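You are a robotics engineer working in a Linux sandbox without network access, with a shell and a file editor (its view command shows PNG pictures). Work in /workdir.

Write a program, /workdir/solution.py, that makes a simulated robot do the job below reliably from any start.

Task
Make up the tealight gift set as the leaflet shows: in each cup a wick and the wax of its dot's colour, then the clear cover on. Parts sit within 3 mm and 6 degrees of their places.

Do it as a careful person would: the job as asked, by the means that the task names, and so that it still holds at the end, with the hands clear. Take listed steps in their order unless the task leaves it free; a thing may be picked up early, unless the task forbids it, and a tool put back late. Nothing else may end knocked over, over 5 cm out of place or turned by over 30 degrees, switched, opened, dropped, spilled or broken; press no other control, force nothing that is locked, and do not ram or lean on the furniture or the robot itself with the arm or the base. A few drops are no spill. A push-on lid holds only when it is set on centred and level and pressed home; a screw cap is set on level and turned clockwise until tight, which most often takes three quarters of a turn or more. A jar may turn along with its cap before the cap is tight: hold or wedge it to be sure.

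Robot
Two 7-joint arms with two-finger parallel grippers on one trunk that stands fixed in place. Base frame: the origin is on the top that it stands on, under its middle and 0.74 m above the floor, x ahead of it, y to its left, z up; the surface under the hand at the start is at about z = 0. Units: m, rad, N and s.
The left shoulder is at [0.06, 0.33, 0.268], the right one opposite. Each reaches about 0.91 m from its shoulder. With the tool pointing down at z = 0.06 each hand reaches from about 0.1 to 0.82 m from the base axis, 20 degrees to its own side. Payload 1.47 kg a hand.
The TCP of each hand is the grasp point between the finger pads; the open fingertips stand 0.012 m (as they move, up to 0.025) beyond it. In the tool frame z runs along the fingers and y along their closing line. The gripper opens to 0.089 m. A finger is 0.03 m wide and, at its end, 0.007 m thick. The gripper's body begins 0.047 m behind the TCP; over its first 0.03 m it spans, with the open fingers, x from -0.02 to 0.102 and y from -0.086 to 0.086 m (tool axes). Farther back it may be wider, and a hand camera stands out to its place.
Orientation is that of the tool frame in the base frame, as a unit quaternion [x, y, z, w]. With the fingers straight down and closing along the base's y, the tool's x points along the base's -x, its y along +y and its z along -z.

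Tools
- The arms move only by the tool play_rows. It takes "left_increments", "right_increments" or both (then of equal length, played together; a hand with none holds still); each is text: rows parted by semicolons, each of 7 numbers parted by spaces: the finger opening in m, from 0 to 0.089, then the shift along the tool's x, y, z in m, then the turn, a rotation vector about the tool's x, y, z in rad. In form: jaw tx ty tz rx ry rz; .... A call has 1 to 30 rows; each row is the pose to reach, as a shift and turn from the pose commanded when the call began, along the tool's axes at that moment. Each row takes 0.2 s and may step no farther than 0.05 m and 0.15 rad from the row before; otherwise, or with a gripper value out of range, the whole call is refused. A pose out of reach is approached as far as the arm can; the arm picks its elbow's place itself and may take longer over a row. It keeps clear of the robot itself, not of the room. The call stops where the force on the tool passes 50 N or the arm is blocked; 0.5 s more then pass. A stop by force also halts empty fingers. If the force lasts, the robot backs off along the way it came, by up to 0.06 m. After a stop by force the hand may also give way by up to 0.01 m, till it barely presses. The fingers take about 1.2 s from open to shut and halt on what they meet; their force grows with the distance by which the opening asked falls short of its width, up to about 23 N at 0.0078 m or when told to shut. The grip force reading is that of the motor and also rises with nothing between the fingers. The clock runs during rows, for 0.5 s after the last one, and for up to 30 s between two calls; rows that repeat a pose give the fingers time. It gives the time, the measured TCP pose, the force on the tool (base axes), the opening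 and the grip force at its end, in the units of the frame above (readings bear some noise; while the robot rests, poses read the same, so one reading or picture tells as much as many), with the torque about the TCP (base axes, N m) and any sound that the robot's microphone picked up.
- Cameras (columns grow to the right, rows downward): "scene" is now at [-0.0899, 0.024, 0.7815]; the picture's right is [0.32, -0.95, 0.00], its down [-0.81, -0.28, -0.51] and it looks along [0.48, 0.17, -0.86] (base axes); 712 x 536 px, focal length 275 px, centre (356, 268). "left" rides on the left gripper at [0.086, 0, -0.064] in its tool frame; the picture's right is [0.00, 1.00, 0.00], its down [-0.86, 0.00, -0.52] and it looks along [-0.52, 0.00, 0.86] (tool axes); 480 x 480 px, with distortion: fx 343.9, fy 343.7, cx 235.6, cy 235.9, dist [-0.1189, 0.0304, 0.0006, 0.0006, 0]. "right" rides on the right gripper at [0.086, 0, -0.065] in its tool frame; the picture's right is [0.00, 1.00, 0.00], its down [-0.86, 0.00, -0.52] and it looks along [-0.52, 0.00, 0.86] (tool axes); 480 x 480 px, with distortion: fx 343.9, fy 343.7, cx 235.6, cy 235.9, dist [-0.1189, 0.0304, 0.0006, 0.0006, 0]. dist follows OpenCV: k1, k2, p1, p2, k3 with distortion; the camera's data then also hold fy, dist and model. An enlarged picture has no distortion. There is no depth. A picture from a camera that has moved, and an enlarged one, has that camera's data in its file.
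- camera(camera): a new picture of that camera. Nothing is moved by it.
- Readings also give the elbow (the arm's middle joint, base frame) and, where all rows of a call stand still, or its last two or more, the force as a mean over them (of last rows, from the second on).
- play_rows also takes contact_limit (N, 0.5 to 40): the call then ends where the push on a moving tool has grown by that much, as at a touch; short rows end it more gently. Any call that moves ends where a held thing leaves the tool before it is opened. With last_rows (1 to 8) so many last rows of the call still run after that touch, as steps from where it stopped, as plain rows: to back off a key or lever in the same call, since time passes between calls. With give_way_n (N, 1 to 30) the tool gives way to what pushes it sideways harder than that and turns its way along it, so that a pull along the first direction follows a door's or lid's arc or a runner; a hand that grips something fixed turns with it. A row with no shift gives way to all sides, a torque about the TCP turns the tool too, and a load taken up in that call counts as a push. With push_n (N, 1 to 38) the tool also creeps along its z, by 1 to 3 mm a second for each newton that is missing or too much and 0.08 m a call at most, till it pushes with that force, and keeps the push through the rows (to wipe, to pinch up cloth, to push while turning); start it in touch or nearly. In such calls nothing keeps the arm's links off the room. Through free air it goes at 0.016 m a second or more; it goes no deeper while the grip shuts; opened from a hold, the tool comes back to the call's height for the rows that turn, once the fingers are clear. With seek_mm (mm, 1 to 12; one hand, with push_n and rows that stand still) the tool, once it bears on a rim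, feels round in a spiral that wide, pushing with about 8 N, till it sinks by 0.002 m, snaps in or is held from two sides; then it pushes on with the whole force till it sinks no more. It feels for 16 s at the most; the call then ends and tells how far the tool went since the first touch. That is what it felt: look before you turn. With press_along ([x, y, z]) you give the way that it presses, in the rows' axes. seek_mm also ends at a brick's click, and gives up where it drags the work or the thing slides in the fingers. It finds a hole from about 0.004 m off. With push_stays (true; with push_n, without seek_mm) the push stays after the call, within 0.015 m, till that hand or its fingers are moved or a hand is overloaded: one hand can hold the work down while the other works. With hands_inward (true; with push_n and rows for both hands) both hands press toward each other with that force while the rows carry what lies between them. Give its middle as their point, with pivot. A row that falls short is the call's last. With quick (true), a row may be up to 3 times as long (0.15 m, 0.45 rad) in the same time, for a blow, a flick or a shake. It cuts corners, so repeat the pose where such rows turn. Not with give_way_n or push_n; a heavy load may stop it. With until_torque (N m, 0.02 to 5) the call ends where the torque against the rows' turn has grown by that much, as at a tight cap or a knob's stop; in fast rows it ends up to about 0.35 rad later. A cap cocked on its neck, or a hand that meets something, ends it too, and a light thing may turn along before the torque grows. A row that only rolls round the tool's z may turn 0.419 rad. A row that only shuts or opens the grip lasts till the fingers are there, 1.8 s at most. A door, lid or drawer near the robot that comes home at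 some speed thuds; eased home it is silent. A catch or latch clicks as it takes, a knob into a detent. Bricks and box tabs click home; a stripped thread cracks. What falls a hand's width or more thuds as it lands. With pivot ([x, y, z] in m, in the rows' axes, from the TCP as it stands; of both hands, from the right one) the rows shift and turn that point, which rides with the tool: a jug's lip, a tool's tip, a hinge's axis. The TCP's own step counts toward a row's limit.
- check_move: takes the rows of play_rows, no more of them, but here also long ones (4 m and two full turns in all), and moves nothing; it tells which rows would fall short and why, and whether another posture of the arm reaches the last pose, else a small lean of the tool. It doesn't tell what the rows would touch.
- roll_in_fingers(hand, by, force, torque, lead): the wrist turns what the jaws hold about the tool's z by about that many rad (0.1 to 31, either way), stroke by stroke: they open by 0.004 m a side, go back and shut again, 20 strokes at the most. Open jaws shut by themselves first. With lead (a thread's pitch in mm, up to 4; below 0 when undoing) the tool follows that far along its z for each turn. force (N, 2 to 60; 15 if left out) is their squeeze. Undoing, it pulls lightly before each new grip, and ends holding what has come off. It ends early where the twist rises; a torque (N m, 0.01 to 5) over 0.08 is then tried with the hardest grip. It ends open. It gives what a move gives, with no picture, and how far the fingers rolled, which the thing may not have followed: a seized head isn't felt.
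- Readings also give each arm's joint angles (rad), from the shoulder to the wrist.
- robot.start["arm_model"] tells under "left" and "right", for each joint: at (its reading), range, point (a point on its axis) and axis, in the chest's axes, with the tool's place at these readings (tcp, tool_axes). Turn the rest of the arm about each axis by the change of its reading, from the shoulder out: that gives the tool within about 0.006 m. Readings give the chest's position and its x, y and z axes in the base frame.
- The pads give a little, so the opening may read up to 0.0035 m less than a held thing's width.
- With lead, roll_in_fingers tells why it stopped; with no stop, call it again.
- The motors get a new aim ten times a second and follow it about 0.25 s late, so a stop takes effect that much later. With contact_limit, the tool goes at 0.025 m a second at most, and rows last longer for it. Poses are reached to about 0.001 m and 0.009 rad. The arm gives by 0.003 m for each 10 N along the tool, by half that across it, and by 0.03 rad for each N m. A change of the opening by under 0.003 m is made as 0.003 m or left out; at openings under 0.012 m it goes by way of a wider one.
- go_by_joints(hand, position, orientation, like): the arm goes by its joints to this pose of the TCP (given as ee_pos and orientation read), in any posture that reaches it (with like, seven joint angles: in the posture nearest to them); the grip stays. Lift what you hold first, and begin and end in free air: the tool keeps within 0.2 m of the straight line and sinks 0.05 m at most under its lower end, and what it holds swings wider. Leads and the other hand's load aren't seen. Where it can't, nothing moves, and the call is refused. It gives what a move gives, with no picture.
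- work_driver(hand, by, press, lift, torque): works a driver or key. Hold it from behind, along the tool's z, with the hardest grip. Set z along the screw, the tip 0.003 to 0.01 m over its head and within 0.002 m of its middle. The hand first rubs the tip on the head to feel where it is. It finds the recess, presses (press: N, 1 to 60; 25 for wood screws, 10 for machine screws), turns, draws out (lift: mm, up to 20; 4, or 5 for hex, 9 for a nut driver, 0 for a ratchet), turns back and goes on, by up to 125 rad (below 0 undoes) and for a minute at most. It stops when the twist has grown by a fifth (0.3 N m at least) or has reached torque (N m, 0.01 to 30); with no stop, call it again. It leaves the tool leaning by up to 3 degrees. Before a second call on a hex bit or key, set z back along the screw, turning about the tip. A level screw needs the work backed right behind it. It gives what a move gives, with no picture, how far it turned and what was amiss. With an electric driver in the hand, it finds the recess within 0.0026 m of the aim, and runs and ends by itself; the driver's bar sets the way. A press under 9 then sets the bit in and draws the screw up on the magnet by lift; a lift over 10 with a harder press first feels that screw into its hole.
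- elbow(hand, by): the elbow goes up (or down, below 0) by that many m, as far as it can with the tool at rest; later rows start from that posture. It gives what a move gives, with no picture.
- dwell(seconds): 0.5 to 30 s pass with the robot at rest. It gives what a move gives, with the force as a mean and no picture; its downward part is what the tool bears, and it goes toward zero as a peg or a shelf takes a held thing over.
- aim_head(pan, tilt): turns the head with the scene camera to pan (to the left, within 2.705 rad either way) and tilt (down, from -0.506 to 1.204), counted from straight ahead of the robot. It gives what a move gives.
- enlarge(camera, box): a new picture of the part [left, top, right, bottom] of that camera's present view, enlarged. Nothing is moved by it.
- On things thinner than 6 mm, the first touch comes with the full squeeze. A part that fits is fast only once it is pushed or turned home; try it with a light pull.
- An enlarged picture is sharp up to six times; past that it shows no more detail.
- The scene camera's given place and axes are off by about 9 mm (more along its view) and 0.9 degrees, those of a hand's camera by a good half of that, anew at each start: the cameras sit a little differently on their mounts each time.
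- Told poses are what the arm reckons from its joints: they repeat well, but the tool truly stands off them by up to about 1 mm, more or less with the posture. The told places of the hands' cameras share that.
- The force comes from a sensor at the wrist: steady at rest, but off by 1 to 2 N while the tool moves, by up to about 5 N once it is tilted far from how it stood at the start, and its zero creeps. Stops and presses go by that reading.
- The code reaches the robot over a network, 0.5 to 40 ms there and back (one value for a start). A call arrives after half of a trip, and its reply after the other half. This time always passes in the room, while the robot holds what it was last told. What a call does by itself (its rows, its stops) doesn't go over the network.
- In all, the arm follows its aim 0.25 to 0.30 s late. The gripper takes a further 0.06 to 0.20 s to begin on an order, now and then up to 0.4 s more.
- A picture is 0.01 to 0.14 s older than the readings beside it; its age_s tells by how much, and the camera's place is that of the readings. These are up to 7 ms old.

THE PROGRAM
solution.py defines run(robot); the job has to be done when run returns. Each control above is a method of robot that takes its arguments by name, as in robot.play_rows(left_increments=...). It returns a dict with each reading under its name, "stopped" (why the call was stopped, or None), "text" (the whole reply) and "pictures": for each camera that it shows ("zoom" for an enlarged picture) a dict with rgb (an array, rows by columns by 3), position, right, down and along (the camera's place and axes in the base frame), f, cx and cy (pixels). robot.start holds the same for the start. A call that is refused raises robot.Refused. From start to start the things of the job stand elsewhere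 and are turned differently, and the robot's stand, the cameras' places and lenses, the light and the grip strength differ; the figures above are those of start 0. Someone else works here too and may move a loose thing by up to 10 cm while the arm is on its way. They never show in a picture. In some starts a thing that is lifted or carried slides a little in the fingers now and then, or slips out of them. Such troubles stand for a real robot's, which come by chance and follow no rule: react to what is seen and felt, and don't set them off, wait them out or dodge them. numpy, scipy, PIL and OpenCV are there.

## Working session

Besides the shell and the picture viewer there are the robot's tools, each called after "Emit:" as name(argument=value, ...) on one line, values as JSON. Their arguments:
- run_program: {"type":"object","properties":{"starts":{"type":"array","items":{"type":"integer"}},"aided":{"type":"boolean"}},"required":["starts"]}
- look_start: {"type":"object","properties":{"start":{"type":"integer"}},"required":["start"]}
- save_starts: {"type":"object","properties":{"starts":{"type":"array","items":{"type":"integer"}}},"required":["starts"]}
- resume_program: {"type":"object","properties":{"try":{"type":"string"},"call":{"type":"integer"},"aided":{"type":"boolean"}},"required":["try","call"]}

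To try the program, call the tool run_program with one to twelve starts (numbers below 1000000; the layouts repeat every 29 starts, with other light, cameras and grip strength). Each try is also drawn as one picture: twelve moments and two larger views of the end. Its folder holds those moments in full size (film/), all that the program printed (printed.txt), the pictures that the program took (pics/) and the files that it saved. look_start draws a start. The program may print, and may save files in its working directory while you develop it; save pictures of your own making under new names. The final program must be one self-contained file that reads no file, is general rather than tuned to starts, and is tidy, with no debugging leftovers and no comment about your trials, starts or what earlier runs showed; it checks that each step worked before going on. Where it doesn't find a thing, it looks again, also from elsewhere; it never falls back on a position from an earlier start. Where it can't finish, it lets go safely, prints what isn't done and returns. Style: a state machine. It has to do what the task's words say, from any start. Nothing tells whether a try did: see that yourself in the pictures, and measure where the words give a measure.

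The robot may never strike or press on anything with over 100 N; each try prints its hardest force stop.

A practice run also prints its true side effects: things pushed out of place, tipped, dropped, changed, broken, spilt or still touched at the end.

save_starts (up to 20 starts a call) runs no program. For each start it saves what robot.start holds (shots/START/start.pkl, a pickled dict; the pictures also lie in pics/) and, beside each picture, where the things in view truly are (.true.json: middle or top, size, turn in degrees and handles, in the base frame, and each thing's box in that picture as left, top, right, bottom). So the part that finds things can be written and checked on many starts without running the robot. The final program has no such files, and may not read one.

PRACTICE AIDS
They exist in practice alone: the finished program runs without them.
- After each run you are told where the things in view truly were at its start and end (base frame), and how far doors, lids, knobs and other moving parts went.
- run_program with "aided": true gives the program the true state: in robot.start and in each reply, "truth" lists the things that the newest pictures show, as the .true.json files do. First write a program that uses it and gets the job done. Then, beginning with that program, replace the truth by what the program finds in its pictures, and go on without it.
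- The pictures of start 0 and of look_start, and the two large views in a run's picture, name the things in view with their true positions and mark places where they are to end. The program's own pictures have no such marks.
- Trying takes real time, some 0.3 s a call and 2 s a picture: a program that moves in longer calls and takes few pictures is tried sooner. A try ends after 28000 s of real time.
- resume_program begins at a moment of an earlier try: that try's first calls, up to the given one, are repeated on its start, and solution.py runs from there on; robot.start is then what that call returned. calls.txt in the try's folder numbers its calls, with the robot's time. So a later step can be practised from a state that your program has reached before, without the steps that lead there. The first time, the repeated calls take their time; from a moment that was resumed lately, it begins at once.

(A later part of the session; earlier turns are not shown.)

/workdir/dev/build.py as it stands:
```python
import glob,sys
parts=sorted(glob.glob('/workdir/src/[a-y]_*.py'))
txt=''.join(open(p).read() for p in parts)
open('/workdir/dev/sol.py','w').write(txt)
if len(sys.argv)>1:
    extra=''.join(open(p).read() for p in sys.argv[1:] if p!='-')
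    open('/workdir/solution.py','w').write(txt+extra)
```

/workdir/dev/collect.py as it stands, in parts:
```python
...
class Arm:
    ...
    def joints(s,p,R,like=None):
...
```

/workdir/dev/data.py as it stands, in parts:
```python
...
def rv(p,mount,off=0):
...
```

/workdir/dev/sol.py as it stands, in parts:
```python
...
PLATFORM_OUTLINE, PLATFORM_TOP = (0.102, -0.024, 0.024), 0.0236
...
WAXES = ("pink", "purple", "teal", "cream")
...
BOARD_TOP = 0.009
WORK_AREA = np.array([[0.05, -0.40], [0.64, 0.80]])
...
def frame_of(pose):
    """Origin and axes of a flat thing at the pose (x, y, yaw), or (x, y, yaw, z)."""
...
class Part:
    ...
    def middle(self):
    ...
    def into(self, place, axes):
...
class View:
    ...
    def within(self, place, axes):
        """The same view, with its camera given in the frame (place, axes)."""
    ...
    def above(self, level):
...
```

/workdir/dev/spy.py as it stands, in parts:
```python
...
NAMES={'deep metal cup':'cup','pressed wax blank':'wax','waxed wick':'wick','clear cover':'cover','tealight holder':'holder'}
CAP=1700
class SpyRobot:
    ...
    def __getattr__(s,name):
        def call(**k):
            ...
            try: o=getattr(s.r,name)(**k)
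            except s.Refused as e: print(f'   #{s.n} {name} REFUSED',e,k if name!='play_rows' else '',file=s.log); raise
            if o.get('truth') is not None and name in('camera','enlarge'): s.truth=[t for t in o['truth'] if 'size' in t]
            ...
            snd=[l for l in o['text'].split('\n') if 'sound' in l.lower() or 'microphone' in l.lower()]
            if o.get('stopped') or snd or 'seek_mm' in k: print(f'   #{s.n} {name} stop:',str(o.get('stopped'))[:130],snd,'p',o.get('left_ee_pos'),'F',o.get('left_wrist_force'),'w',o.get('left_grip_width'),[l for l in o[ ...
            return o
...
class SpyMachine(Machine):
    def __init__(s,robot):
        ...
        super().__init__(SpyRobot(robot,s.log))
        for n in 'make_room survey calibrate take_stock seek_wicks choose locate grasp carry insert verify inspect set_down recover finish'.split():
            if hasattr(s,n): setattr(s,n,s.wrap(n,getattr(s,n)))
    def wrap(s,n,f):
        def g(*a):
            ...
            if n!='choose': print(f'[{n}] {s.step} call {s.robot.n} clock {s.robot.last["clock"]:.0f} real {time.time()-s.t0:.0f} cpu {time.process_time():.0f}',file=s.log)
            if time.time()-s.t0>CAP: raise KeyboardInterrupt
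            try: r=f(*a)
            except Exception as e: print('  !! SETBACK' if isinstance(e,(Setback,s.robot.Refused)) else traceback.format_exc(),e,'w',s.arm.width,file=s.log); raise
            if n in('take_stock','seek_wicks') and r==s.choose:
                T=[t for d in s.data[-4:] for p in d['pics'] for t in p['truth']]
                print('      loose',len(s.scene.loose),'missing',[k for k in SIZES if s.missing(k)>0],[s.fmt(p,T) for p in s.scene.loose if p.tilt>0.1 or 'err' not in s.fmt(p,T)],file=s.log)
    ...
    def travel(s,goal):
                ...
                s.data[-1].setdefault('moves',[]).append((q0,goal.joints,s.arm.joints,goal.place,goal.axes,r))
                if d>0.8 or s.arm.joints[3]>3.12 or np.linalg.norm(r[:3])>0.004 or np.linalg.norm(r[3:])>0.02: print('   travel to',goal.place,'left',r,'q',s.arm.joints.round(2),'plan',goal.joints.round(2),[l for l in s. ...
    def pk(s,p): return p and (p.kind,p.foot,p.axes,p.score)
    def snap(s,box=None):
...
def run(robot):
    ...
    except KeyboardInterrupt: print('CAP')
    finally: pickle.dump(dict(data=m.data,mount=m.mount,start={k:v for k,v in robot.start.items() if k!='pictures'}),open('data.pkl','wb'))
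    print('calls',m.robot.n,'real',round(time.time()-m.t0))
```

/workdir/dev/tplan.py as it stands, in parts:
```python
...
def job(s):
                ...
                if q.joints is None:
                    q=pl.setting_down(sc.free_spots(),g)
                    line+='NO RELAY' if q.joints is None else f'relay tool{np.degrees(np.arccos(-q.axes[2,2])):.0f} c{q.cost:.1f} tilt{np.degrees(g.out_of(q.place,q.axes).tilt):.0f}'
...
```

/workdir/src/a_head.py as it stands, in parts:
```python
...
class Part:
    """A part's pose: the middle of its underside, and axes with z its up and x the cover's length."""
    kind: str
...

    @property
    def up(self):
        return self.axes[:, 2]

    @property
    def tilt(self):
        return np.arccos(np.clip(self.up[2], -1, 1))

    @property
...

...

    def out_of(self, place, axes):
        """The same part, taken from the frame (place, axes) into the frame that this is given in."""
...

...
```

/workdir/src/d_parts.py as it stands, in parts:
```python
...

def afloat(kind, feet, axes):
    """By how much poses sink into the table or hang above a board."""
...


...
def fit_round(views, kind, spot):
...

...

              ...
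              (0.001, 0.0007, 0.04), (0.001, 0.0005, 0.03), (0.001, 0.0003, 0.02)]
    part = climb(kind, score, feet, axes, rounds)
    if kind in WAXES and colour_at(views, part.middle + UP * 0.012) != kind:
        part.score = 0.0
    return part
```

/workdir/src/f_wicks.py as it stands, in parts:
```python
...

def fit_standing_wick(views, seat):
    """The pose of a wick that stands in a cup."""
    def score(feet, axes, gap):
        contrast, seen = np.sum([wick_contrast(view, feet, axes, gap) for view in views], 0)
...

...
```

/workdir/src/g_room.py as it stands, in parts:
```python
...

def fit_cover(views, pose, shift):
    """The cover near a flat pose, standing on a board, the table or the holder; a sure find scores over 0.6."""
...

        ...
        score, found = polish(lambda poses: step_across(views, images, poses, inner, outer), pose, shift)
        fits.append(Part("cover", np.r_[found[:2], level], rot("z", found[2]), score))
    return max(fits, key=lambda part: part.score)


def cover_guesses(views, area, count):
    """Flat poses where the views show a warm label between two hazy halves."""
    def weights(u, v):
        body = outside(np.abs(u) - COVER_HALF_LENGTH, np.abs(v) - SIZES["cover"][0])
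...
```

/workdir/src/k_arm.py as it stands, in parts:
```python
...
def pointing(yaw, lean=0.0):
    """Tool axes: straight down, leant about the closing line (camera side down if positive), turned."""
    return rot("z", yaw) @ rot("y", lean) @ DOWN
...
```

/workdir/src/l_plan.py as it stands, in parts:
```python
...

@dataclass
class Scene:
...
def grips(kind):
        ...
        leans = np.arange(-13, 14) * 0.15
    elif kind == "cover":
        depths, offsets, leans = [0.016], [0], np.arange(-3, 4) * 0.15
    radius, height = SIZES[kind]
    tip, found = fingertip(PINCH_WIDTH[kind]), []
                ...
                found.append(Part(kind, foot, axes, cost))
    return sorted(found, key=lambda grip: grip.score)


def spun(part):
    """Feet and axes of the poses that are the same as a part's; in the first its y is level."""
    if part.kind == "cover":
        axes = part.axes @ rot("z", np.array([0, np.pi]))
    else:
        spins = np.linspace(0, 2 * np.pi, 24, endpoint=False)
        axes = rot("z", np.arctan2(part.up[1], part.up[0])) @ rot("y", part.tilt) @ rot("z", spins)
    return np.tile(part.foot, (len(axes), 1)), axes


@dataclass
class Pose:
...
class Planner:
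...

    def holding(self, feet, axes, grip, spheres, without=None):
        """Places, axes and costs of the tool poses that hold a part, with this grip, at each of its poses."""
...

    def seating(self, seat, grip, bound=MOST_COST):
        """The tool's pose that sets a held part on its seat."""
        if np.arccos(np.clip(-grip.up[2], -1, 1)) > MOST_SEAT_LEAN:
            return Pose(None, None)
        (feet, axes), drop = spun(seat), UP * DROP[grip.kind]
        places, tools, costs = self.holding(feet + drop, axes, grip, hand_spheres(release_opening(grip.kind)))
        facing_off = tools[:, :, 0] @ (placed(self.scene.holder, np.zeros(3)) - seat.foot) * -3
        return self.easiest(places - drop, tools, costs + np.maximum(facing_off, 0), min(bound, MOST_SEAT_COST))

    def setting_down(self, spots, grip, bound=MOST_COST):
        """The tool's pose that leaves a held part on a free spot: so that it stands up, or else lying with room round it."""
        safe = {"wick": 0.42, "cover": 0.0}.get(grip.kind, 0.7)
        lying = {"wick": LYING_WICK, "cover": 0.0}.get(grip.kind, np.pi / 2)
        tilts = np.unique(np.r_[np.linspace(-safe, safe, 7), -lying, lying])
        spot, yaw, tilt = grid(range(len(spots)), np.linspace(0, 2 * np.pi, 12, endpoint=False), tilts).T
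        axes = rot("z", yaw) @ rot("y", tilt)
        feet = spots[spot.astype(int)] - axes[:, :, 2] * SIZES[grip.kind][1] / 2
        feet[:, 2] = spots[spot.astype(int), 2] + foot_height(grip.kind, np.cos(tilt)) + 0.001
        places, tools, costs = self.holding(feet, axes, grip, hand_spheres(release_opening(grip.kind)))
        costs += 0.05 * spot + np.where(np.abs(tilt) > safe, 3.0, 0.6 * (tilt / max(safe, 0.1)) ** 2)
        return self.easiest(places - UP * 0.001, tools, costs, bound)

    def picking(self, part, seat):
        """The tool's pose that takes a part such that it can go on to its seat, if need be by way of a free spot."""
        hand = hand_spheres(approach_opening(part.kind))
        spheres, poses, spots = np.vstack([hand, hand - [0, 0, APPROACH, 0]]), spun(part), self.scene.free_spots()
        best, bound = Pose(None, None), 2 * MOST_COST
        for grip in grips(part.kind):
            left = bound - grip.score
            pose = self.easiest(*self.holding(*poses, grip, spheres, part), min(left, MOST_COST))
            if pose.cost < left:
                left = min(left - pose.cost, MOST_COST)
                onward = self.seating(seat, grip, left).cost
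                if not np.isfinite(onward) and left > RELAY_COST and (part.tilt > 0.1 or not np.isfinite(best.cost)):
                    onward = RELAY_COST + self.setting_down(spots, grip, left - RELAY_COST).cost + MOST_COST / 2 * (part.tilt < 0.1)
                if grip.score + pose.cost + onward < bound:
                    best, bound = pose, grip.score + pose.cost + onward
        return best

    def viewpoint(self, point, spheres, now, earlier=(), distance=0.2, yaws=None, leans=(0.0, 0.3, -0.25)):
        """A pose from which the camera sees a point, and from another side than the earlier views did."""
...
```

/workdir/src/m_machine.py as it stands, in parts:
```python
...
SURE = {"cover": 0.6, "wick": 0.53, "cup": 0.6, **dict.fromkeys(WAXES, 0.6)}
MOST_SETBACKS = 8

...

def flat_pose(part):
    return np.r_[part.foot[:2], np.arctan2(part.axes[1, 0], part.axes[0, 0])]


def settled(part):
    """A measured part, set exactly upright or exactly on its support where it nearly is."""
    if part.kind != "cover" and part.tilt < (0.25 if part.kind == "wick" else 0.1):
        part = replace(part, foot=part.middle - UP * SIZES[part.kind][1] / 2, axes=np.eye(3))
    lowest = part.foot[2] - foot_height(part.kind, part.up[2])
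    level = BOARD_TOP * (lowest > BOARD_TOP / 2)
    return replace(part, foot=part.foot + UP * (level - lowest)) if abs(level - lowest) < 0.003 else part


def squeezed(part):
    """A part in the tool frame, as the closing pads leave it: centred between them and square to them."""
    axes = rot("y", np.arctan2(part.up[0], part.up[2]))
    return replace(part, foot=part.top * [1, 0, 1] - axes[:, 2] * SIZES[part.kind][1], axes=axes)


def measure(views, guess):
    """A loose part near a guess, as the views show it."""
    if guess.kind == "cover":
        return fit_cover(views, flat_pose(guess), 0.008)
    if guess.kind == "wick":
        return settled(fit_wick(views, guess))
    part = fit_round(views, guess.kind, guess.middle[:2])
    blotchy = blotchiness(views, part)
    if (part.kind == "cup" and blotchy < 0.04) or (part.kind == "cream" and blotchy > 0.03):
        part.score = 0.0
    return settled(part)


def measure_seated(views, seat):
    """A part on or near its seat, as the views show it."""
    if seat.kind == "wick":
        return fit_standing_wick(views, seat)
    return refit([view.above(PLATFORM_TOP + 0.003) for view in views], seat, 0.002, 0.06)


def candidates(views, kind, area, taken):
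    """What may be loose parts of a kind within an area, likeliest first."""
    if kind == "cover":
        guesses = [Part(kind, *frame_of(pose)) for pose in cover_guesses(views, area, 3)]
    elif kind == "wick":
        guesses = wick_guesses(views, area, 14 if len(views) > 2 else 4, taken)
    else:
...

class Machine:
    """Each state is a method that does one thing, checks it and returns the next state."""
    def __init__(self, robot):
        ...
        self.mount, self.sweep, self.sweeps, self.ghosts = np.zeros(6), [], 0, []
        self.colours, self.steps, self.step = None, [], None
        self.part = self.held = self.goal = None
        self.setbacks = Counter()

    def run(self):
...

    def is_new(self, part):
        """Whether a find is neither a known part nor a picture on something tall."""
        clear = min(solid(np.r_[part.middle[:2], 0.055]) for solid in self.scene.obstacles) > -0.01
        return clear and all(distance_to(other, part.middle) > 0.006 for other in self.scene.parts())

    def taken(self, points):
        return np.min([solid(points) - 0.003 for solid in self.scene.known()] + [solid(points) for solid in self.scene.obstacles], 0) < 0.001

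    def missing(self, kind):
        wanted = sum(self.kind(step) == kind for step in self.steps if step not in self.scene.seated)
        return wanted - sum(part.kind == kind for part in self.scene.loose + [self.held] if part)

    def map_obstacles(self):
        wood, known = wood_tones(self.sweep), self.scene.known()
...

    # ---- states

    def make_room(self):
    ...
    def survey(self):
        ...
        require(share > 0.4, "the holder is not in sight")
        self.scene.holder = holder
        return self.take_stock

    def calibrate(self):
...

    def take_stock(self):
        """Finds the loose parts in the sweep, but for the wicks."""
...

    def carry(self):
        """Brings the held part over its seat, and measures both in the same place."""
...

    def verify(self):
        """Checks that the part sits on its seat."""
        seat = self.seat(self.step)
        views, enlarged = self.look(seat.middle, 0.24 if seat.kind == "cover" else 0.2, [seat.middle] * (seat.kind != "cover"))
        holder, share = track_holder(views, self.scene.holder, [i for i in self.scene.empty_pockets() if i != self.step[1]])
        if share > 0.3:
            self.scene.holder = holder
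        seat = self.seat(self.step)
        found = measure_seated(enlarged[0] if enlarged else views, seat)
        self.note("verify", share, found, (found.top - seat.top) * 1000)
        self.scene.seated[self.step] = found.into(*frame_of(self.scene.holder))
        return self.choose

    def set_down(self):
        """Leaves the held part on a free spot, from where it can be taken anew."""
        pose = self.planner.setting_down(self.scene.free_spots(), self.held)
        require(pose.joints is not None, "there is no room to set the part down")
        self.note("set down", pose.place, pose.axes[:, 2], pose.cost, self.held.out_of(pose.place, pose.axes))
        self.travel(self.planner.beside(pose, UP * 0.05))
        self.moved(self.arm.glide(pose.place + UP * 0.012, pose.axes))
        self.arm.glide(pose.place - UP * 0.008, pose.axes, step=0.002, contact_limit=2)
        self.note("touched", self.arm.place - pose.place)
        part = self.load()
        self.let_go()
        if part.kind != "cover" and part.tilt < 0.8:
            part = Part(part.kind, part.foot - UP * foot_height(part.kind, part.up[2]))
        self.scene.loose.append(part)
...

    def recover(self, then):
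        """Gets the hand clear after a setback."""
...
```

View /workdir/dev/m.png

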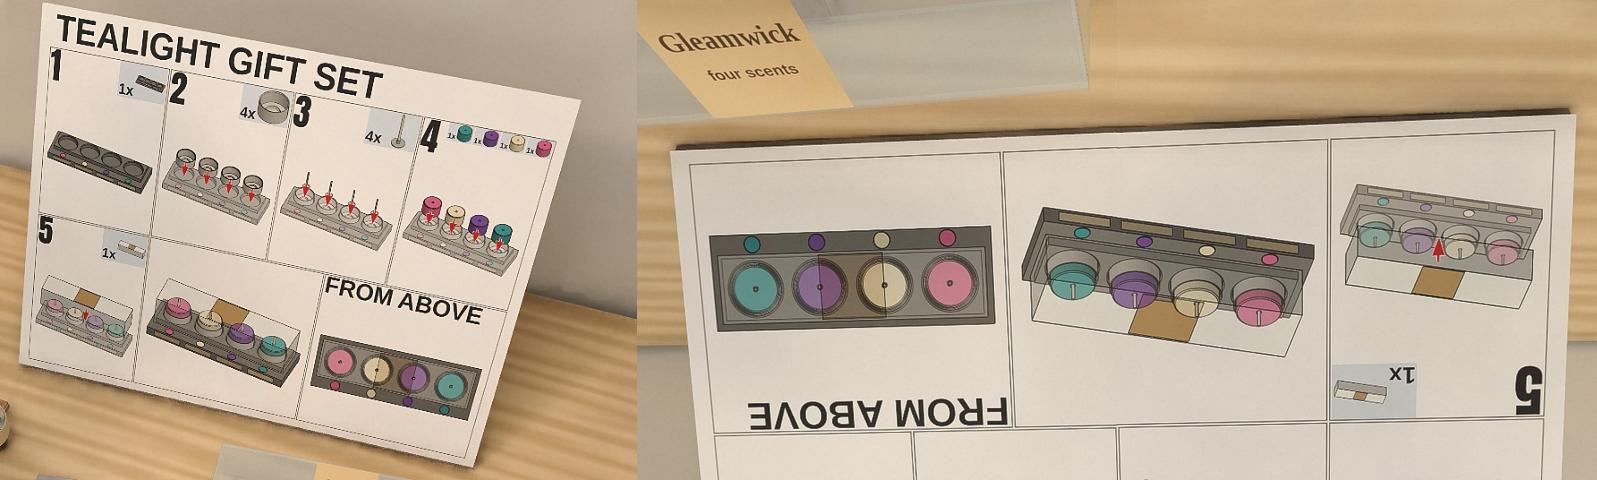

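View /workdir/runs/013_start126/film.png

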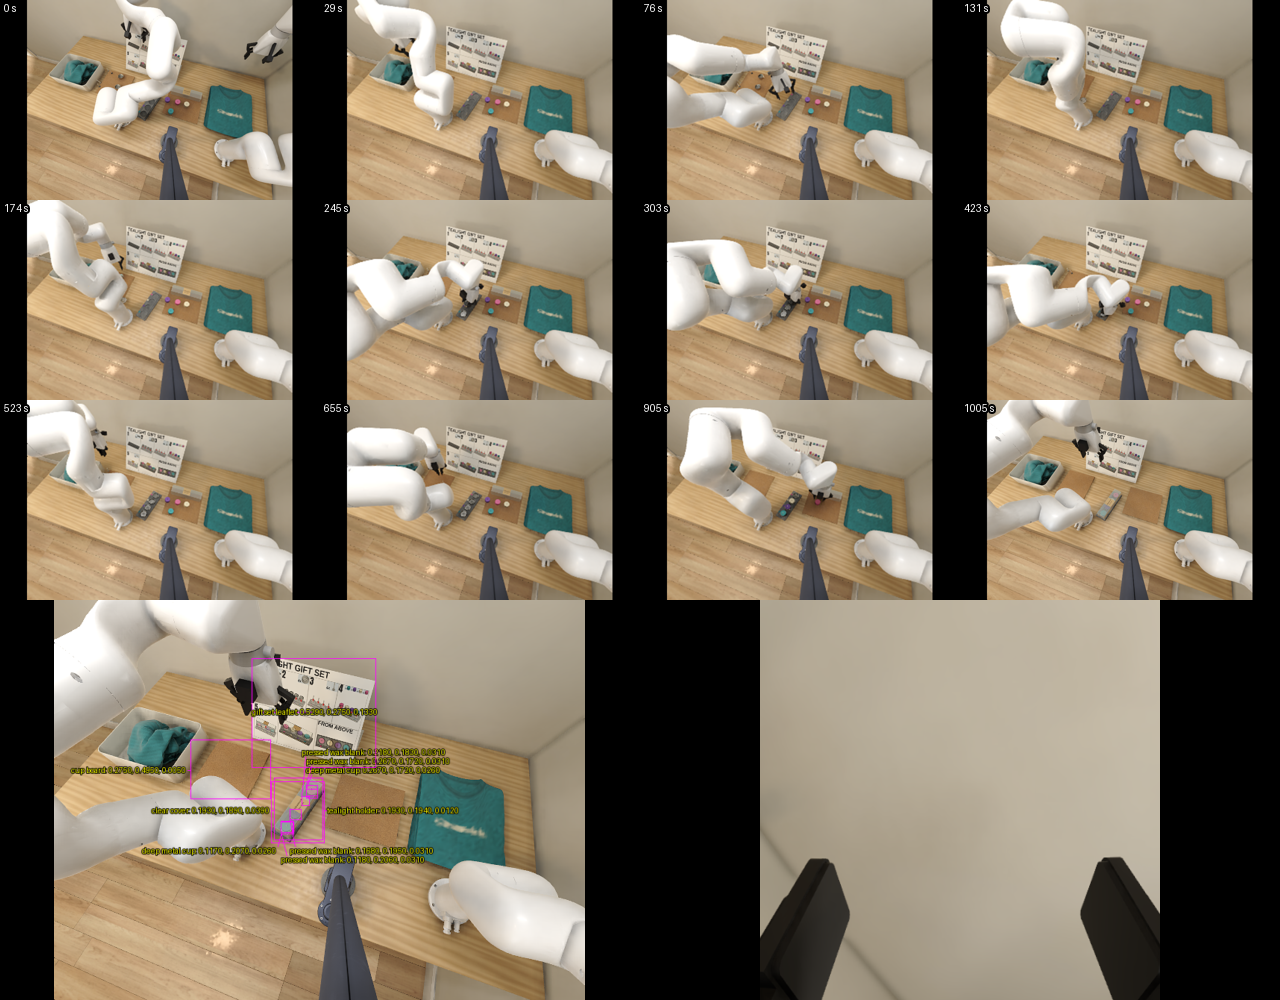

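```bash
cd /workdir && python3 - <<'E'
def sub(p,old,new,cnt=1):
    s=open(p).read(); assert s.count(old)>=1,(p,old); open(p,'w').write(s.replace(old,new,cnt))
def between(p,a,b,new):
    s=open(p).read(); i=s.index(a); j=s.index(b,i) if b else len(s); open(p,'w').write(s[:i]+new+s[j:])

# wicks
s=open('src/f_wicks.py').read(); open('src/f_wicks.py','w').write(s[:s.index('\n\ndef fit_standing_wick')])
sub('src/k_arm.py','(camera side down if positive)','(camera side up if positive)')

# part helpers
sub('src/a_head.py','''    def out_of(self, place, axes):''','''    @property
    def lowest(self):
        return self.foot[2] - foot_height(self.kind, self.up[2])

    def shifted(self, by):
        return replace(self, foot=self.foot + by)

    def out_of(self, place, axes):''')
sub('src/a_head.py',"with z its up and x the cover's length.","with z its up and x the way the cover's label reads.")

# cover direction
sub('src/g_room.py','''        fits.append(Part("cover", np.r_[found[:2], level], rot("z", found[2]), score))
    return max(fits, key=lambda part: part.score)
''','''        fits.append(Part("cover", np.r_[found[:2], level], rot("z", found[2]), score))
    cover = max(fits, key=lambda part: part.score)
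    heading = grid(np.linspace(-0.02, 0.02, 30), np.linspace(0.003, 0.013, 8), [height])
    ink = step_across(views, [view.light for view in views], flat_pose(cover)[None],
                      heading * [1, -1, 1] + UP * cover.foot[2], heading + UP * cover.foot[2])
    return replace(cover, axes=cover.axes @ rot("z", np.pi * (ink[0] < 0)))
''')
sub('src/g_room.py','''def fit_cover(views''','''def flat_pose(part):
    return np.r_[part.foot[:2], np.arctan2(part.axes[1, 0], part.axes[0, 0])]


def fit_cover(views''')
sub('src/m_machine.py','''def flat_pose(part):
    return np.r_[part.foot[:2], np.arctan2(part.axes[1, 0], part.axes[0, 0])]


''','')

# planner
between('src/l_plan.py','    def seating(self','    def viewpoint(','''    def seating(self, seat, grip, bound=MOST_COST):
        """The tool's pose that sets a held part on its seat; the cover's label should read from the dots' side."""
        if seat.kind != grip.kind or np.arccos(np.clip(-grip.up[2], -1, 1)) > MOST_SEAT_LEAN:
            return Pose(None, None)
        (feet, axes), drop = spun(seat), UP * DROP[grip.kind]
        places, tools, costs = self.holding(feet + drop, axes, grip, hand_spheres(release_opening(grip.kind)))
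        facing_off = tools[:, :, 0] @ (placed(self.scene.holder, np.zeros(3)) - seat.foot) * -3
        costs += [0, 2] if grip.kind == "cover" else np.maximum(facing_off, 0)
        return self.easiest(places - drop, tools, costs, min(bound, MOST_SEAT_COST))

    def rests(self, kind):
        """Feet, axes and costs of a part's poses on free spots: such that it stands up, or lying where it can be righted."""
        spots, safe = self.scene.free_spots(), {"wick": 0.42, "cover": 0.0}.get(kind, 0.7)
        lying = {"wick": LYING_WICK, "cover": 0.0}.get(kind, np.pi / 2)
        tilts = np.unique(np.r_[np.linspace(-safe, safe, 7), -lying, lying])
        spot, yaw, tilt = grid(range(len(spots)), np.linspace(0, 2 * np.pi, 12, endpoint=False), tilts).T
        spots, axes = spots[spot.astype(int)], rot("z", yaw) @ rot("y", tilt)
        feet = spots - axes[:, :, 2] * SIZES[kind][1] / 2
        feet[:, 2] = spots[:, 2] + foot_height(kind, np.cos(tilt))
        costs = 0.05 * spot + np.where(np.abs(tilt) > safe, 3.0, 0.6 * (tilt / max(safe, 0.1)) ** 2)
        for i in np.flatnonzero(np.abs(tilt) > safe):
            tools = pointing(yaw[i] + np.pi * (tilt[i] < 0), 0.8)[None]
            places = spots[i] + UP * 0.015 - tools[:, :, 2] * 0.03
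            costs[i] += self.easiest(places, tools, self.scene.crowding(hand_spheres(approach_opening(kind)), places, tools, 0.004)).cost
        return feet, axes, costs

    def setting_down(self, rests, grip, bound=MOST_COST):
        """The tool's pose that leaves a held part in one of its resting poses."""
        feet, axes, rest_costs = rests
        places, tools, costs = self.holding(feet + UP * 0.001, axes, grip, hand_spheres(release_opening(grip.kind)))
        return self.easiest(places - UP * 0.001, tools, costs + rest_costs, bound)

    def picking(self, part, seat):
        """The tool's pose that takes a part such that it can go on to a seat, if need be by way of a free spot."""
        hand = hand_spheres(approach_opening(part.kind))
        spheres, poses, rests = np.vstack([hand, hand - [0, 0, APPROACH, 0]]), spun(part), self.rests(part.kind)
        best, bound, direct = Pose(None, None), 2 * MOST_COST, part.tilt < 0.1 and part.kind == seat.kind
        for grip in grips(part.kind):
            left = bound - grip.score
            places, tools, costs = self.holding(*poses, grip, spheres, part)
            pose = self.easiest(places, tools, costs, min(left, MOST_COST))
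            if pose.cost < left:
                left = min(left - pose.cost, MOST_COST)
                onward = self.seating(seat, grip, left).cost
                if not np.isfinite(onward) and left > RELAY_COST and not (direct and np.isfinite(best.cost)):
                    onward = RELAY_COST + self.setting_down(rests, grip, left - RELAY_COST).cost + MOST_COST / 2 * direct
                if grip.score + pose.cost + onward < bound:
                    best, bound = pose, grip.score + pose.cost + onward
        return best

''')
E
grep -n "def grips" -A22 src/l_plan.py | head -5
```

```text
123:def grips(kind):
124-    """Ways to hold a part, as its poses in the tool frame with their cost as score, cheapest first.
125-
126-    A grip pinches the part's axis at some depth under its top, at some inset from the fingertips
127-    and some offset across the pads, with the part leant in the pads' plane.
```

```bash
cd /workdir && cat > dev/ed.py <<'E'
def sub(p,old,new,cnt=1):
    p='/workdir/src/'+p; s=open(p).read(); assert s.count(old)>=1,(p,old); open(p,'w').write(s.replace(old,new,cnt))
def between(p,a,b,new):
    p='/workdir/src/'+p; s=open(p).read(); i=s.index(a); j=s.index(b,i) if b else len(s); open(p,'w').write(s[:i]+new+s[j:])
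E
cd dev && python3 - <<'E'
from ed import *
L='l_plan.py'; M='m_machine.py'
sub(L,'''    return sorted(found, key=lambda grip: grip.score)''','''    if kind == "cover":
        found += [replace(grip, axes=grip.axes @ rot("z", np.pi)) for grip in found]
    return sorted(found, key=lambda grip: grip.score)''')
between(L,'def spun(','@dataclass','''def spun(part):
    """Feet, axes and costs of the poses that will do for a part's; the cover's label should keep its direction."""
    if part.kind == "cover":
        axes, costs = part.axes @ rot("z", np.array([0, np.pi])), np.array([0, 2.0])
    else:
        spins, costs = np.linspace(0, 2 * np.pi, 24, endpoint=False), np.zeros(24)
        axes = rot("z", np.arctan2(part.up[1], part.up[0])) @ rot("y", part.tilt) @ rot("z", spins)
    return np.tile(part.foot, (len(axes), 1)), axes, costs


''')
between(L,'    def holding(','    def rests(','''    def holding(self, poses, grip, opening, lift=0.0, without=None):
        """Places, axes and costs of the tool poses that hold a part, with this grip, at each of its poses.

        A part that is let go may drop by `lift`; for one that is taken, `without`, the way in has to be clear too.
        """
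        (feet, axes, costs), spheres = poses, hand_spheres(opening)
        if without:
            spheres = np.vstack([spheres, spheres - [0, 0, APPROACH, 0]])
        tools = axes @ grip.axes.T
        places = feet - tools @ grip.foot
        lean = np.arccos(np.clip(-tools[:, 2, 2], -1, 1))
        costs = np.where(lean < MOST_LEAN, costs + 0.7 * lean ** 2, np.inf)
        usable = np.isfinite(costs)
        costs[usable] += self.scene.crowding(spheres, places[usable] + UP * lift, tools[usable], 0.004, without)
        return places, tools, costs

    def seating(self, seat, grip, bound=MOST_COST):
        """The tool's pose that sets a held part on its seat, if it can be with the camera looking along the holder."""
        if seat.kind != grip.kind or np.arccos(np.clip(-grip.up[2], -1, 1)) > MOST_SEAT_LEAN:
            return Pose(None, None)
        places, tools, costs = self.holding(spun(seat), grip, release_opening(grip.kind), DROP[grip.kind])
        facing_off = tools[:, :, 0] @ (placed(self.scene.holder, np.zeros(3)) - seat.foot) * -3
        return self.easiest(places, tools, costs + np.maximum(facing_off, 0), min(bound, MOST_SEAT_COST))

''')
between(L,'        feet, axes, rest_costs = rests','    def picking(','''        return self.easiest(*self.holding(rests, grip, release_opening(grip.kind), 0.001), bound)

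''')
sub(L,'''        hand = hand_spheres(approach_opening(part.kind))
        spheres, poses, rests = np.vstack([hand, hand - [0, 0, APPROACH, 0]]), spun(part), self.rests(part.kind)
''','''        poses, rests = spun(part), self.rests(part.kind)
''')
sub(L,'''            places, tools, costs = self.holding(*poses, grip, spheres, part)
            pose = self.easiest(places, tools, costs, min(left, MOST_COST))
''','''            pose = self.easiest(*self.holding(poses, grip, approach_opening(part.kind), without=part), min(left, MOST_COST))
''')

between(M,'def settled(','class Machine','''def settled(part):
    """A measured part, set exactly upright or exactly on the table or a board where it nearly is."""
    if part.kind != "cover" and part.tilt < (0.25 if part.kind == "wick" else 0.1):
        part = replace(part, foot=part.middle - UP * SIZES[part.kind][1] / 2, axes=np.eye(3))
    gap = BOARD_TOP * (part.lowest > BOARD_TOP / 2) - part.lowest
    return part.shifted(UP * gap) if abs(gap) < 0.003 else part


def squeezed(part):
    """A part in the tool frame, as the closing pads leave it: centred between them and square to them."""
    axes = rot("y", np.arctan2(part.up[0], part.up[2])) @ rot("z", np.pi * (part.axes[1, 1] < 0))
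    return replace(part, foot=part.top * [1, 0, 1] - axes[:, 2] * SIZES[part.kind][1], axes=axes)


def lowered(views, level):
    """Views in which what rests on a level appears to rest on the table."""
    return [view.within(UP * level, np.eye(3)) for view in views]


def on_holder(part):
    return part.lowest > BOARD_TOP + 0.003


def measure(views, guess):
    """A loose part near a guess, as the views show it."""
    level = (guess.lowest - BOARD_TOP / 2) * on_holder(guess)
    views, guess = lowered(views, level), guess.shifted(-UP * level)
    if guess.kind == "cover":
        part = fit_cover(views, flat_pose(guess), 0.008)
    elif guess.kind == "wick":
        part = fit_wick(views, guess)
    else:
        part = fit_round(views, guess.kind, guess.middle[:2])
        part.score *= looks_like(views, part)
    return settled(part.shifted(UP * level))


def measure_seated(views, seat):
    """The part that sits on a seat, as the views show it; None if there is none or it sits badly."""
    hidden = SEAT_LEVEL["cup"] + SIZES["cup"][1] if seat.kind in WAXES else PLATFORM_TOP + 0.002
    part = refit([view.above(hidden) for view in views], seat, 0.002, 0.02 if seat.kind == "cover" else 0.08)
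    in_place = np.linalg.norm(part.middle - seat.middle) < 0.003 and part.tilt < (0.03 if seat.kind == "cover" else 0.1)
    return part if in_place and part.score > 0.48 and looks_like(views, part) else None


def candidates(views, kind, area, taken, level=0.0):
    """What may be loose parts of a kind within an area and on or just over a level, likeliest first."""
    low = lowered(views, level)
    if kind == "cover":
        guesses = [Part(kind, *frame_of(pose)) for pose in cover_guesses(low, area, 3)]
    elif kind == "wick":
        guesses = wick_guesses(low, area, 14 if len(views) > 4 else 4, taken)
    else:
        guesses = [Part(kind, np.r_[spot, 0]) for spot in round_spots(low, kind, area, 3 if kind in WAXES[:3] else 10)]
    return sorted((measure(views, guess.shifted(UP * level)) for guess in guesses), key=lambda part: -part.score)


''')
sub('d_parts.py','''    if kind in WAXES and colour_at(views, part.middle + UP * 0.012) != kind:
        part.score = 0.0
    return part
''','''    return part
''')
sub('d_parts.py','''    part = climb(kind, score, feet, axes, rounds)
    return part
''','''    return climb(kind, score, feet, axes, rounds)
''')
sub('d_parts.py','''def afloat(''','''def looks_like(views, part):
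    """Whether the views show a part's colour where it is, and tell a cup and the cream wax apart."""
    if part.kind in WAXES and colour_at(views, part.middle + UP * 0.012) != part.kind:
        return False
    blotchy = blotchiness(views, part) if part.kind in ("cup", "cream") else np.nan
    return not (blotchy < 0.04 if part.kind == "cup" else blotchy > 0.04)


def afloat(''')
E
python3 build.py; python3 - <<'E'
from tver3 import *
np.set_printoptions(precision=3)
N=['013_start116','013_start117','013_start126']
for name in N:
    D=run(name)
    for k in ('cup','cream'):
      r=[]
      for d in D['data']:
        if d['state']=='locate' and d['part'][0]==k:
            V=[rv(p,D['mount']) for p in d['pics']]; a=fit_round(V,k,Part(*d['part']).middle[:2]); r.append((round(blotchiness(V,a),3),round(a.score,2)))
      print(name,k,r)
E
sed -n 1,60p tstock.py
```

```text
013_start116 cup [(np.float32(0.123), np.float64(1.06)), (np.float32(0.119), np.float64(1.06)), (np.float32(0.121), np.float64(1.04)), (np.float32(0.127), np.float64(1.06)), (np.float32(0.149), np.float64(1.05))]
013_start116 cream [(np.float32(0.012), np.float64(1.02))]
013_start117 cup [(np.float32(0.125), np.float64(1.06)), (np.float32(0.119), np.float64(1.06)), (np.float32(0.083), np.float64(1.04)), (np.float32(0.104), np.float64(1.04))]
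013_start117 cream []
013_start126 cup [(np.float32(0.122), np.float64(1.06)), (np.float32(0.143), np.float64(1.06)), (np.float32(0.146), np.float64(1.05)), (np.float32(0.051), np.float64(0.9))]
013_start126 cream [(np.float32(0.006), np.float64(1.04))]
from data import *
import sol, multiprocessing as mp
cv2.setNumThreads(1)
np.set_printoptions(precision=1)
C=pickle.load(open('dev/cal2.pkl','rb'))
NAMES={'deep metal cup':'cup','pressed wax blank':'wax','waxed wick':'wick','clear cover':'cover'}
def sweeps(name):
    D=run(name); mount=C[name][0] if name in C else D['mount']
    if '008' in name: yield 0,[rv(d,mount) for d in D['data'] if d['tag']=='survey'],D['things'],np.r_[C[name][1],0],{}
    else:
        n=0
        for d,e in zip(D['data'],D['data'][1:]):
            if d['state']=='survey' and not d['held'] and len(d['pics'])>5 and n<3:
                n+=1; T={(t['name'],tuple(t['centre'])):t for p in d['pics'] for t in p['truth']}
                V=[rv(p,mount,d['offset']) for p in d['pics']]
                if name in C and d['call']<100: h=np.r_[C[name][1],0]
                else: h=track_holder(facing_views(V,d['holder'][:2]),np.r_[d['holder'][:3],0],[i for i in range(4) if ('cup',i) not in d['seated']])[0] if d['holder'] is not None else np.r_[find_holder(V),0]
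                yield d['call'],V,list(T.values()),h,{k:Part(*p) for k,p in d['seated'].items()}
def job(name):
    out=[]
    for call,V,T,h,seated in sweeps(name):
        m=Machine.__new__(Machine); m.scene=Scene(h,obstacles=[lambda p:p[...,2]+1]); m.scene.seated=seated; m.sweep=V; t0=time.time()
        line=f'{name} {call}:'
        T=[t for t in T if t['name'] in NAMES and m.scene.to_holder(np.r_[t['centre'][:2],0.01])>0]
        def match(p):
            k='wax' if p.kind in WAXES else p.kind
            x=min([t for t in T if NAMES[t['name']]==k],key=lambda t:np.linalg.norm(p.middle-t['centre']),default=None)
            return x if x and np.linalg.norm(p.middle-x['centre'])<0.008 else None
        got=[]
        for kind in ('cover',*WAXES,'cup','wick'):
            if kind=='wick': m.map_obstacles()
            for p in candidates(V,kind,WORK_AREA,m.taken):
                if not m.is_new(p) or p.score<(0.42 if kind=='wick' else 0.45): continue
                x=match(p)
                if x: got.append(x); m.scene.loose.append(p)
                if not x: line+=f' FALSE {kind} {p.score:.2f}@{(p.middle*1000).round().astype(int).tolist()}'
                elif p.score<0.75 or np.linalg.norm(p.middle-x['centre'])>0.003: line+=f' {kind} {p.score:.2f} e{np.linalg.norm(p.middle-x["centre"])*1000:.0f}'
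        for t in T:
            if t not in got: line+=f" MISS {NAMES[t['name']]} {t['centre']} t{t['tilt']}"
        out.append(line+f' ({time.time()-t0:.0f}s)')
    return out
if __name__=='__main__':
    with mp.Pool(2) as pool:
        for out in pool.imap(job,sys.argv[1:] or list(C)): print('\n'.join(out),flush=True)
```

```bash
cd /workdir/dev && python3 - <<'E'
from ed import *
M='m_machine.py'
sub(M,'14 if len(views) > 4 else 4','14 if len(views) > 2 else 4')
sub(M,'MOST_SETBACKS = 8','MOST_SETBACKS, MOST_RELAYS = 8, 6')
sub(M,'''        self.colours, self.steps, self.step = None, [], None
        self.part = self.held = self.goal = None
        self.setbacks = Counter()
''','''        self.colours, self.steps, self.step, self.begun = None, [], None, set()
        self.part = self.held = self.goal = None
        self.setbacks, self.relays = Counter(), Counter()
''')
between(M,'    def is_new(','    def taken(','''    def is_new(self, part):
        """Whether a find is neither a known part nor a picture on something tall."""
        clear = min(solid(np.r_[part.middle[:2], 0.055]) for solid in self.scene.obstacles) > -0.01
        rivals = self.scene.loose + [other for other in self.scene.parts() if other.kind == part.kind]
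        return clear and all(distance_to(other, part.middle) > 0.006 for other in rivals)

    def adopt(self, finds):
        """Adds the best of some finds to the loose parts, as far as they are sure, new and wanted."""
        for part in sorted(finds, key=lambda part: -part.score):
            if part.score > SURE[part.kind] and self.missing(part.kind) > 0 and self.is_new(part):
                self.scene.loose.append(part)

''')
sub(M,'''    # ---- states
''','''    def examine(self, pocket):
        """Looks at a pocket, or for None at the cover's seat, and records what sits there."""
        steps = [step for step in self.steps if step[1] == pocket and step[0] in self.begun]
        middle = self.seat(steps[-1]).middle
        views, enlarged = self.look(middle, 0.24) if pocket is None else self.look(middle, details=[middle])
        holder, share = track_holder(views, self.scene.holder, [i for i in self.scene.empty_pockets() if i != pocket])
        if share > 0.3:
            self.scene.holder = holder
        hidden = False
        for step in reversed(steps):
            part = self.seat(step) if hidden else measure_seated(enlarged[0] if enlarged else views, self.seat(step))
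            self.note("examined", step, share, part, part and (part.middle - self.seat(step).middle) * 1000)
            self.scene.seated.pop(step, None)
            if part:
                self.scene.seated[step] = part.into(*frame_of(self.scene.holder))
                hidden |= part.kind in WAXES

    # ---- states
''')
sub(M,'''        self.scene.holder = holder
        return self.take_stock
''','''        self.scene.holder = holder
        return self.inspect if self.begun and not self.held else self.take_stock
''')
between(M,'    def take_stock(','    def carry(','''    def inspect(self):
        """Looks again at what has been assembled."""
        for pocket in [None] if "cover" in self.begun else range(4):
            self.examine(pocket)
        return self.take_stock

    def take_stock(self):
        """Finds the loose parts in the sweep, but for the wicks."""
        self.scene.loose = [part for part in self.scene.loose if part.kind == "wick"]
        for kind in ("cover", *WAXES, "cup"):
            if self.missing(kind) > 0:
                self.adopt(part for part in candidates(self.sweep, kind, WORK_AREA, self.taken) if self.scene.to_holder(part.middle * [1, 1, 0]) > 0)
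        self.map_obstacles()
        return self.choose if self.held else self.seek_wicks

    def seek_wicks(self):
        """Finds the wicks that aren't known yet; what the sweep shows only faintly gets a closer look."""
        looks = 0
        for guess in candidates(self.sweep, "wick", WORK_AREA, self.taken) if self.missing("wick") > 0 else []:
            if self.missing("wick") == 0 or looks == 7:
                break
            if guess.score > 0.7:
                self.adopt([guess])
            elif self.is_new(guess) and all(np.linalg.norm(guess.middle - ghost) > 0.012 for ghost in self.ghosts):
                views, looks = self.look(guess.middle)[0], looks + 1
                finds = [measure(views, guess), *candidates(views, "wick", guess.middle[:2] + [[-0.09], [0.09]], self.taken)]
                self.note("close look", guess, finds[:3])
                self.adopt(finds)
                self.ghosts = self.ghosts[-9:] + [guess.middle]
        return self.search_holder if any(self.missing(kind) > 0 for kind in SIZES) else self.choose

    def search_holder(self):
        """Looks on and beside the holder for the parts that are still missing."""
        holder = self.scene.holder
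        views = [view for x in (-0.05, 0.05) for view in self.look(placed(holder, [x, 0, 0.03]), 0.22)[0]]
        for kind in [kind for kind in SIZES if self.missing(kind) > 0]:
            finds = [part for level in (0, 0.016, 0.028, 0.04)
                     for part in candidates(views, kind, holder[:2] + [[-0.14], [0.14]], lambda points: columns(points) < 0, level)]
            self.note("on holder", sorted(finds, key=lambda part: -part.score)[:4])
            self.adopt(finds)
        return self.choose

    def choose(self):
        """Takes up the first step that isn't done, and a part for it; what has strayed onto the holder comes first."""
        self.step = next((step for step in self.steps if step not in self.scene.seated), None)
        if self.step is None:
            return self.finish
        if self.held:
            return self.carry
        parts = [part for part in self.scene.loose if on_holder(part)]
        parts = parts or sorted((part for part in self.scene.loose if part.kind == self.kind(self.step)), key=lambda part: part.tilt)
        require(parts, "no such part is in sight")
        self.part = parts[self.setbacks[self.step] // 2 % len(parts)]
        return self.locate

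    def locate(self):
        """Measures the chosen part from close by."""
        kind, middle = self.part.kind, self.part.middle
        views, enlarged = self.look(middle, 0.27 if kind == "cover" else 0.2, [middle] * (kind == "wick"))
        found = measure(views, self.part)
        for pair in enlarged:
            found = settled(refit(pair, measure(pair, found), 0.002, 0.08))
        self.scene.loose.remove(self.part)
        self.note("located", found)
        require(found.score > SURE[kind], "the part is not where it was")
        self.scene.loose.append(found)
        self.part = found
        return self.grasp

    def grasp(self):
        """Takes the part and lifts it."""
        arm, part = self.arm, self.part
        pose = self.planner.picking(part, self.seat(self.step))
        require(pose.joints is not None, "there is no room to take the part")
        self.note("pick", pose.place, pose.axes[:, 2], pose.cost, part.into(pose.place, pose.axes))
        arm.grip(approach_opening(part.kind))
        self.travel(self.planner.beside(pose, -APPROACH * pose.axes[:, 2]))
        shift, likeness = level_shift(self.snap(), part, 0.004)
        self.note("shift", shift, likeness)
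        self.scene.loose.remove(part)
        require(likeness > 0.3, "the part has been moved")
        self.moved(arm.glide(pose.place + shift - 0.015 * pose.axes[:, 2], pose.axes))
        arm.glide(pose.place + shift, pose.axes, contact_limit=3)
        require(np.linalg.norm(arm.place - pose.place - shift) < 0.003, "the fingers met something")
        if part.kind == "wick" and part.tilt > 1.45:
            arm.shift(UP * -0.003, step=0.001, contact_limit=2.5)
            self.note("sunk", arm.place - pose.place - shift)
        arm.grip(max(PINCH_WIDTH[part.kind] - 0.005, 0))
        require(self.has_hold(part.kind), "the fingers missed the part")
        self.held = squeezed(part.shifted(shift).into(arm.place, arm.axes))
        self.begun.add(self.step[0])
        self.moved(arm.shift(UP * 0.02))
        self.moved(arm.shift(-0.04 * arm.axes[:, 2]))
        require(self.has_hold(part.kind), "the part slipped out")
        return self.carry

''')
between(M,'    def verify(','    def recover(','''    def verify(self):
        """Checks that the part sits on its seat."""
        self.examine(self.step[1])
        require(self.step in self.scene.seated, "the part doesn't sit right")
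        return self.choose

    def set_down(self):
        """Leaves the held part on a free spot, from where it can be taken anew."""
        pose = self.planner.setting_down(self.planner.rests(self.held.kind), self.held)
        require(pose.joints is not None, "there is no room to set the part down")
        self.note("set down", pose.place, pose.axes[:, 2], pose.cost, self.held.out_of(pose.place, pose.axes))
        self.travel(self.planner.beside(pose, UP * 0.05))
        self.moved(self.arm.glide(pose.place + UP * 0.012, pose.axes))
        self.arm.glide(pose.place - UP * 0.008, pose.axes, step=0.002, contact_limit=2)
        self.note("touched", self.arm.place - pose.place)
        part = self.held.out_of(pose.place, pose.axes)
        self.let_go()
        if part.kind != "cover" and part.tilt < 0.8:
            part = Part(part.kind, np.r_[part.foot[:2], part.lowest])
        self.scene.loose.append(part)
        self.part = part
        self.relays[self.step] += 1
        require(self.relays[self.step] <= MOST_RELAYS, "the part can't be taken so that it goes on its seat", self.finish)
        return self.locate if self.step and part.kind == self.kind(self.step) else self.choose

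''')
sub(M,'''    return sorted((measure(views, guess.shifted(UP * level)) for guess in guesses), key=lambda part: -part.score)''','''    return sorted((measure(views, guess.shifted(UP * level)) for guess in guesses), key=lambda part: -part.score)''')

p='/workdir/dev/spy.py'; s=open(p).read()
s=s.replace('CAP=1700','CAP=3600').replace('verify inspect set_down','verify inspect search_holder set_down')
s=s.replace("if o.get('stopped') or snd or","if (o.get('stopped') and 'as much as was asked' not in o['stopped']) or snd or")
s=s.replace("if d>0.8 or s.arm.joints[3]>3.12 or","if d>1.3 or s.arm.joints[3]>3.12 or")
s=s.replace(""",[l for l in s.robot.last['text'].split('\\n') if not l.startswith(('left_','right_','clock','chest','head'))],file=s.log)""",",file=s.log)")
s=s.replace("if n in('take_stock','seek_wicks') and r==s.choose:","if n in('take_stock','seek_wicks','search_holder') and r==s.choose:").replace("s.data[-4:]","s.data[-5:]")
s=s.replace("""            if time.time()-s.t0>CAP: raise KeyboardInterrupt
""","""            if time.time()-s.t0>CAP: raise KeyboardInterrupt
            if n=='choose': s.dump()
""")
s=s.replace("""    def pk(s,p)""","""    def dump(s):
        if time.time()-getattr(s,'td',s.t0)>600: s.td=time.time(); s.save()
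    def save(s): pickle.dump(dict(data=s.data,mount=s.mount,start={k:v for k,v in s.robot.start.items() if k!='pictures'}),open('data.pkl','wb'))
    def pk(s,p)""")
s=s.replace("finally: pickle.dump(dict(data=m.data,mount=m.mount,start={k:v for k,v in robot.start.items() if k!='pictures'}),open('data.pkl','wb'))","finally: m.save()")
s=s.replace("            if n=='choose': s.dump()\n","")
open(p,'w').write(s)
E
python3 build.py; cd ..; sed -i 's/pl.setting_down(sc.free_spots(),g)/pl.setting_down(pl.rests(k),g)/' dev/tplan.py; time python3 dev/tplan.py 1 11 21 24 | cut -c1-170; df -h /workdir | tail -1; du -sh runs/013_start126
```

```text
--- 1 [ 0.25  0.13 -0.1   0.  ]
wick [250 478  20] t36 pick tool7 c1.2 q3.05 lean-43 top[-20.  11.] relay tool35 c0.4 tilt8 7s
wick [293 473  18] t50 pick tool11 c0.7 q2.98 lean-60 top[-19.  16.] relay tool44 c0.8 tilt16 6s
wick [462 293  12] t106 pick tool6 c0.2 q2.56 lean-112 top[-14.  31.] relay tool13 c3.8 tilt99 6s
--- 11 [ 0.25  0.24 -1.47  0.  ]
--- 21 [0.25 0.29 0.04 0.  ]
wick [130 605   5] t98 pick tool55 c1.9 q2.81 lean-43 top[-20.  13.] relay tool35 c0.4 tilt8 6s
--- 24 [ 0.32  0.29 -3.08  0.  ]
wick [211 628  19] t40 pick tool10 c0.6 q2.87 lean-43 top[-20.  11.] relay tool35 c0.4 tilt8 6s
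wick [375 622   5] t96 pick tool16 c6.1 q2.54 lean-112 top[-14.  32.] relay tool13 c3.6 tilt99 4s
/dev/vda        252G  3.5G   78G   5% /
93M	runs/013_start126
real	1m41.677s
user	3m15.002s
sys	0m1.898s
```

```bash
cd /workdir && python3 dev/build.py dev/spy.py && python3 -m pyflakes dev/sol.py 2>&1 | head
```

```text
python3.13: No module named pyflakes
```

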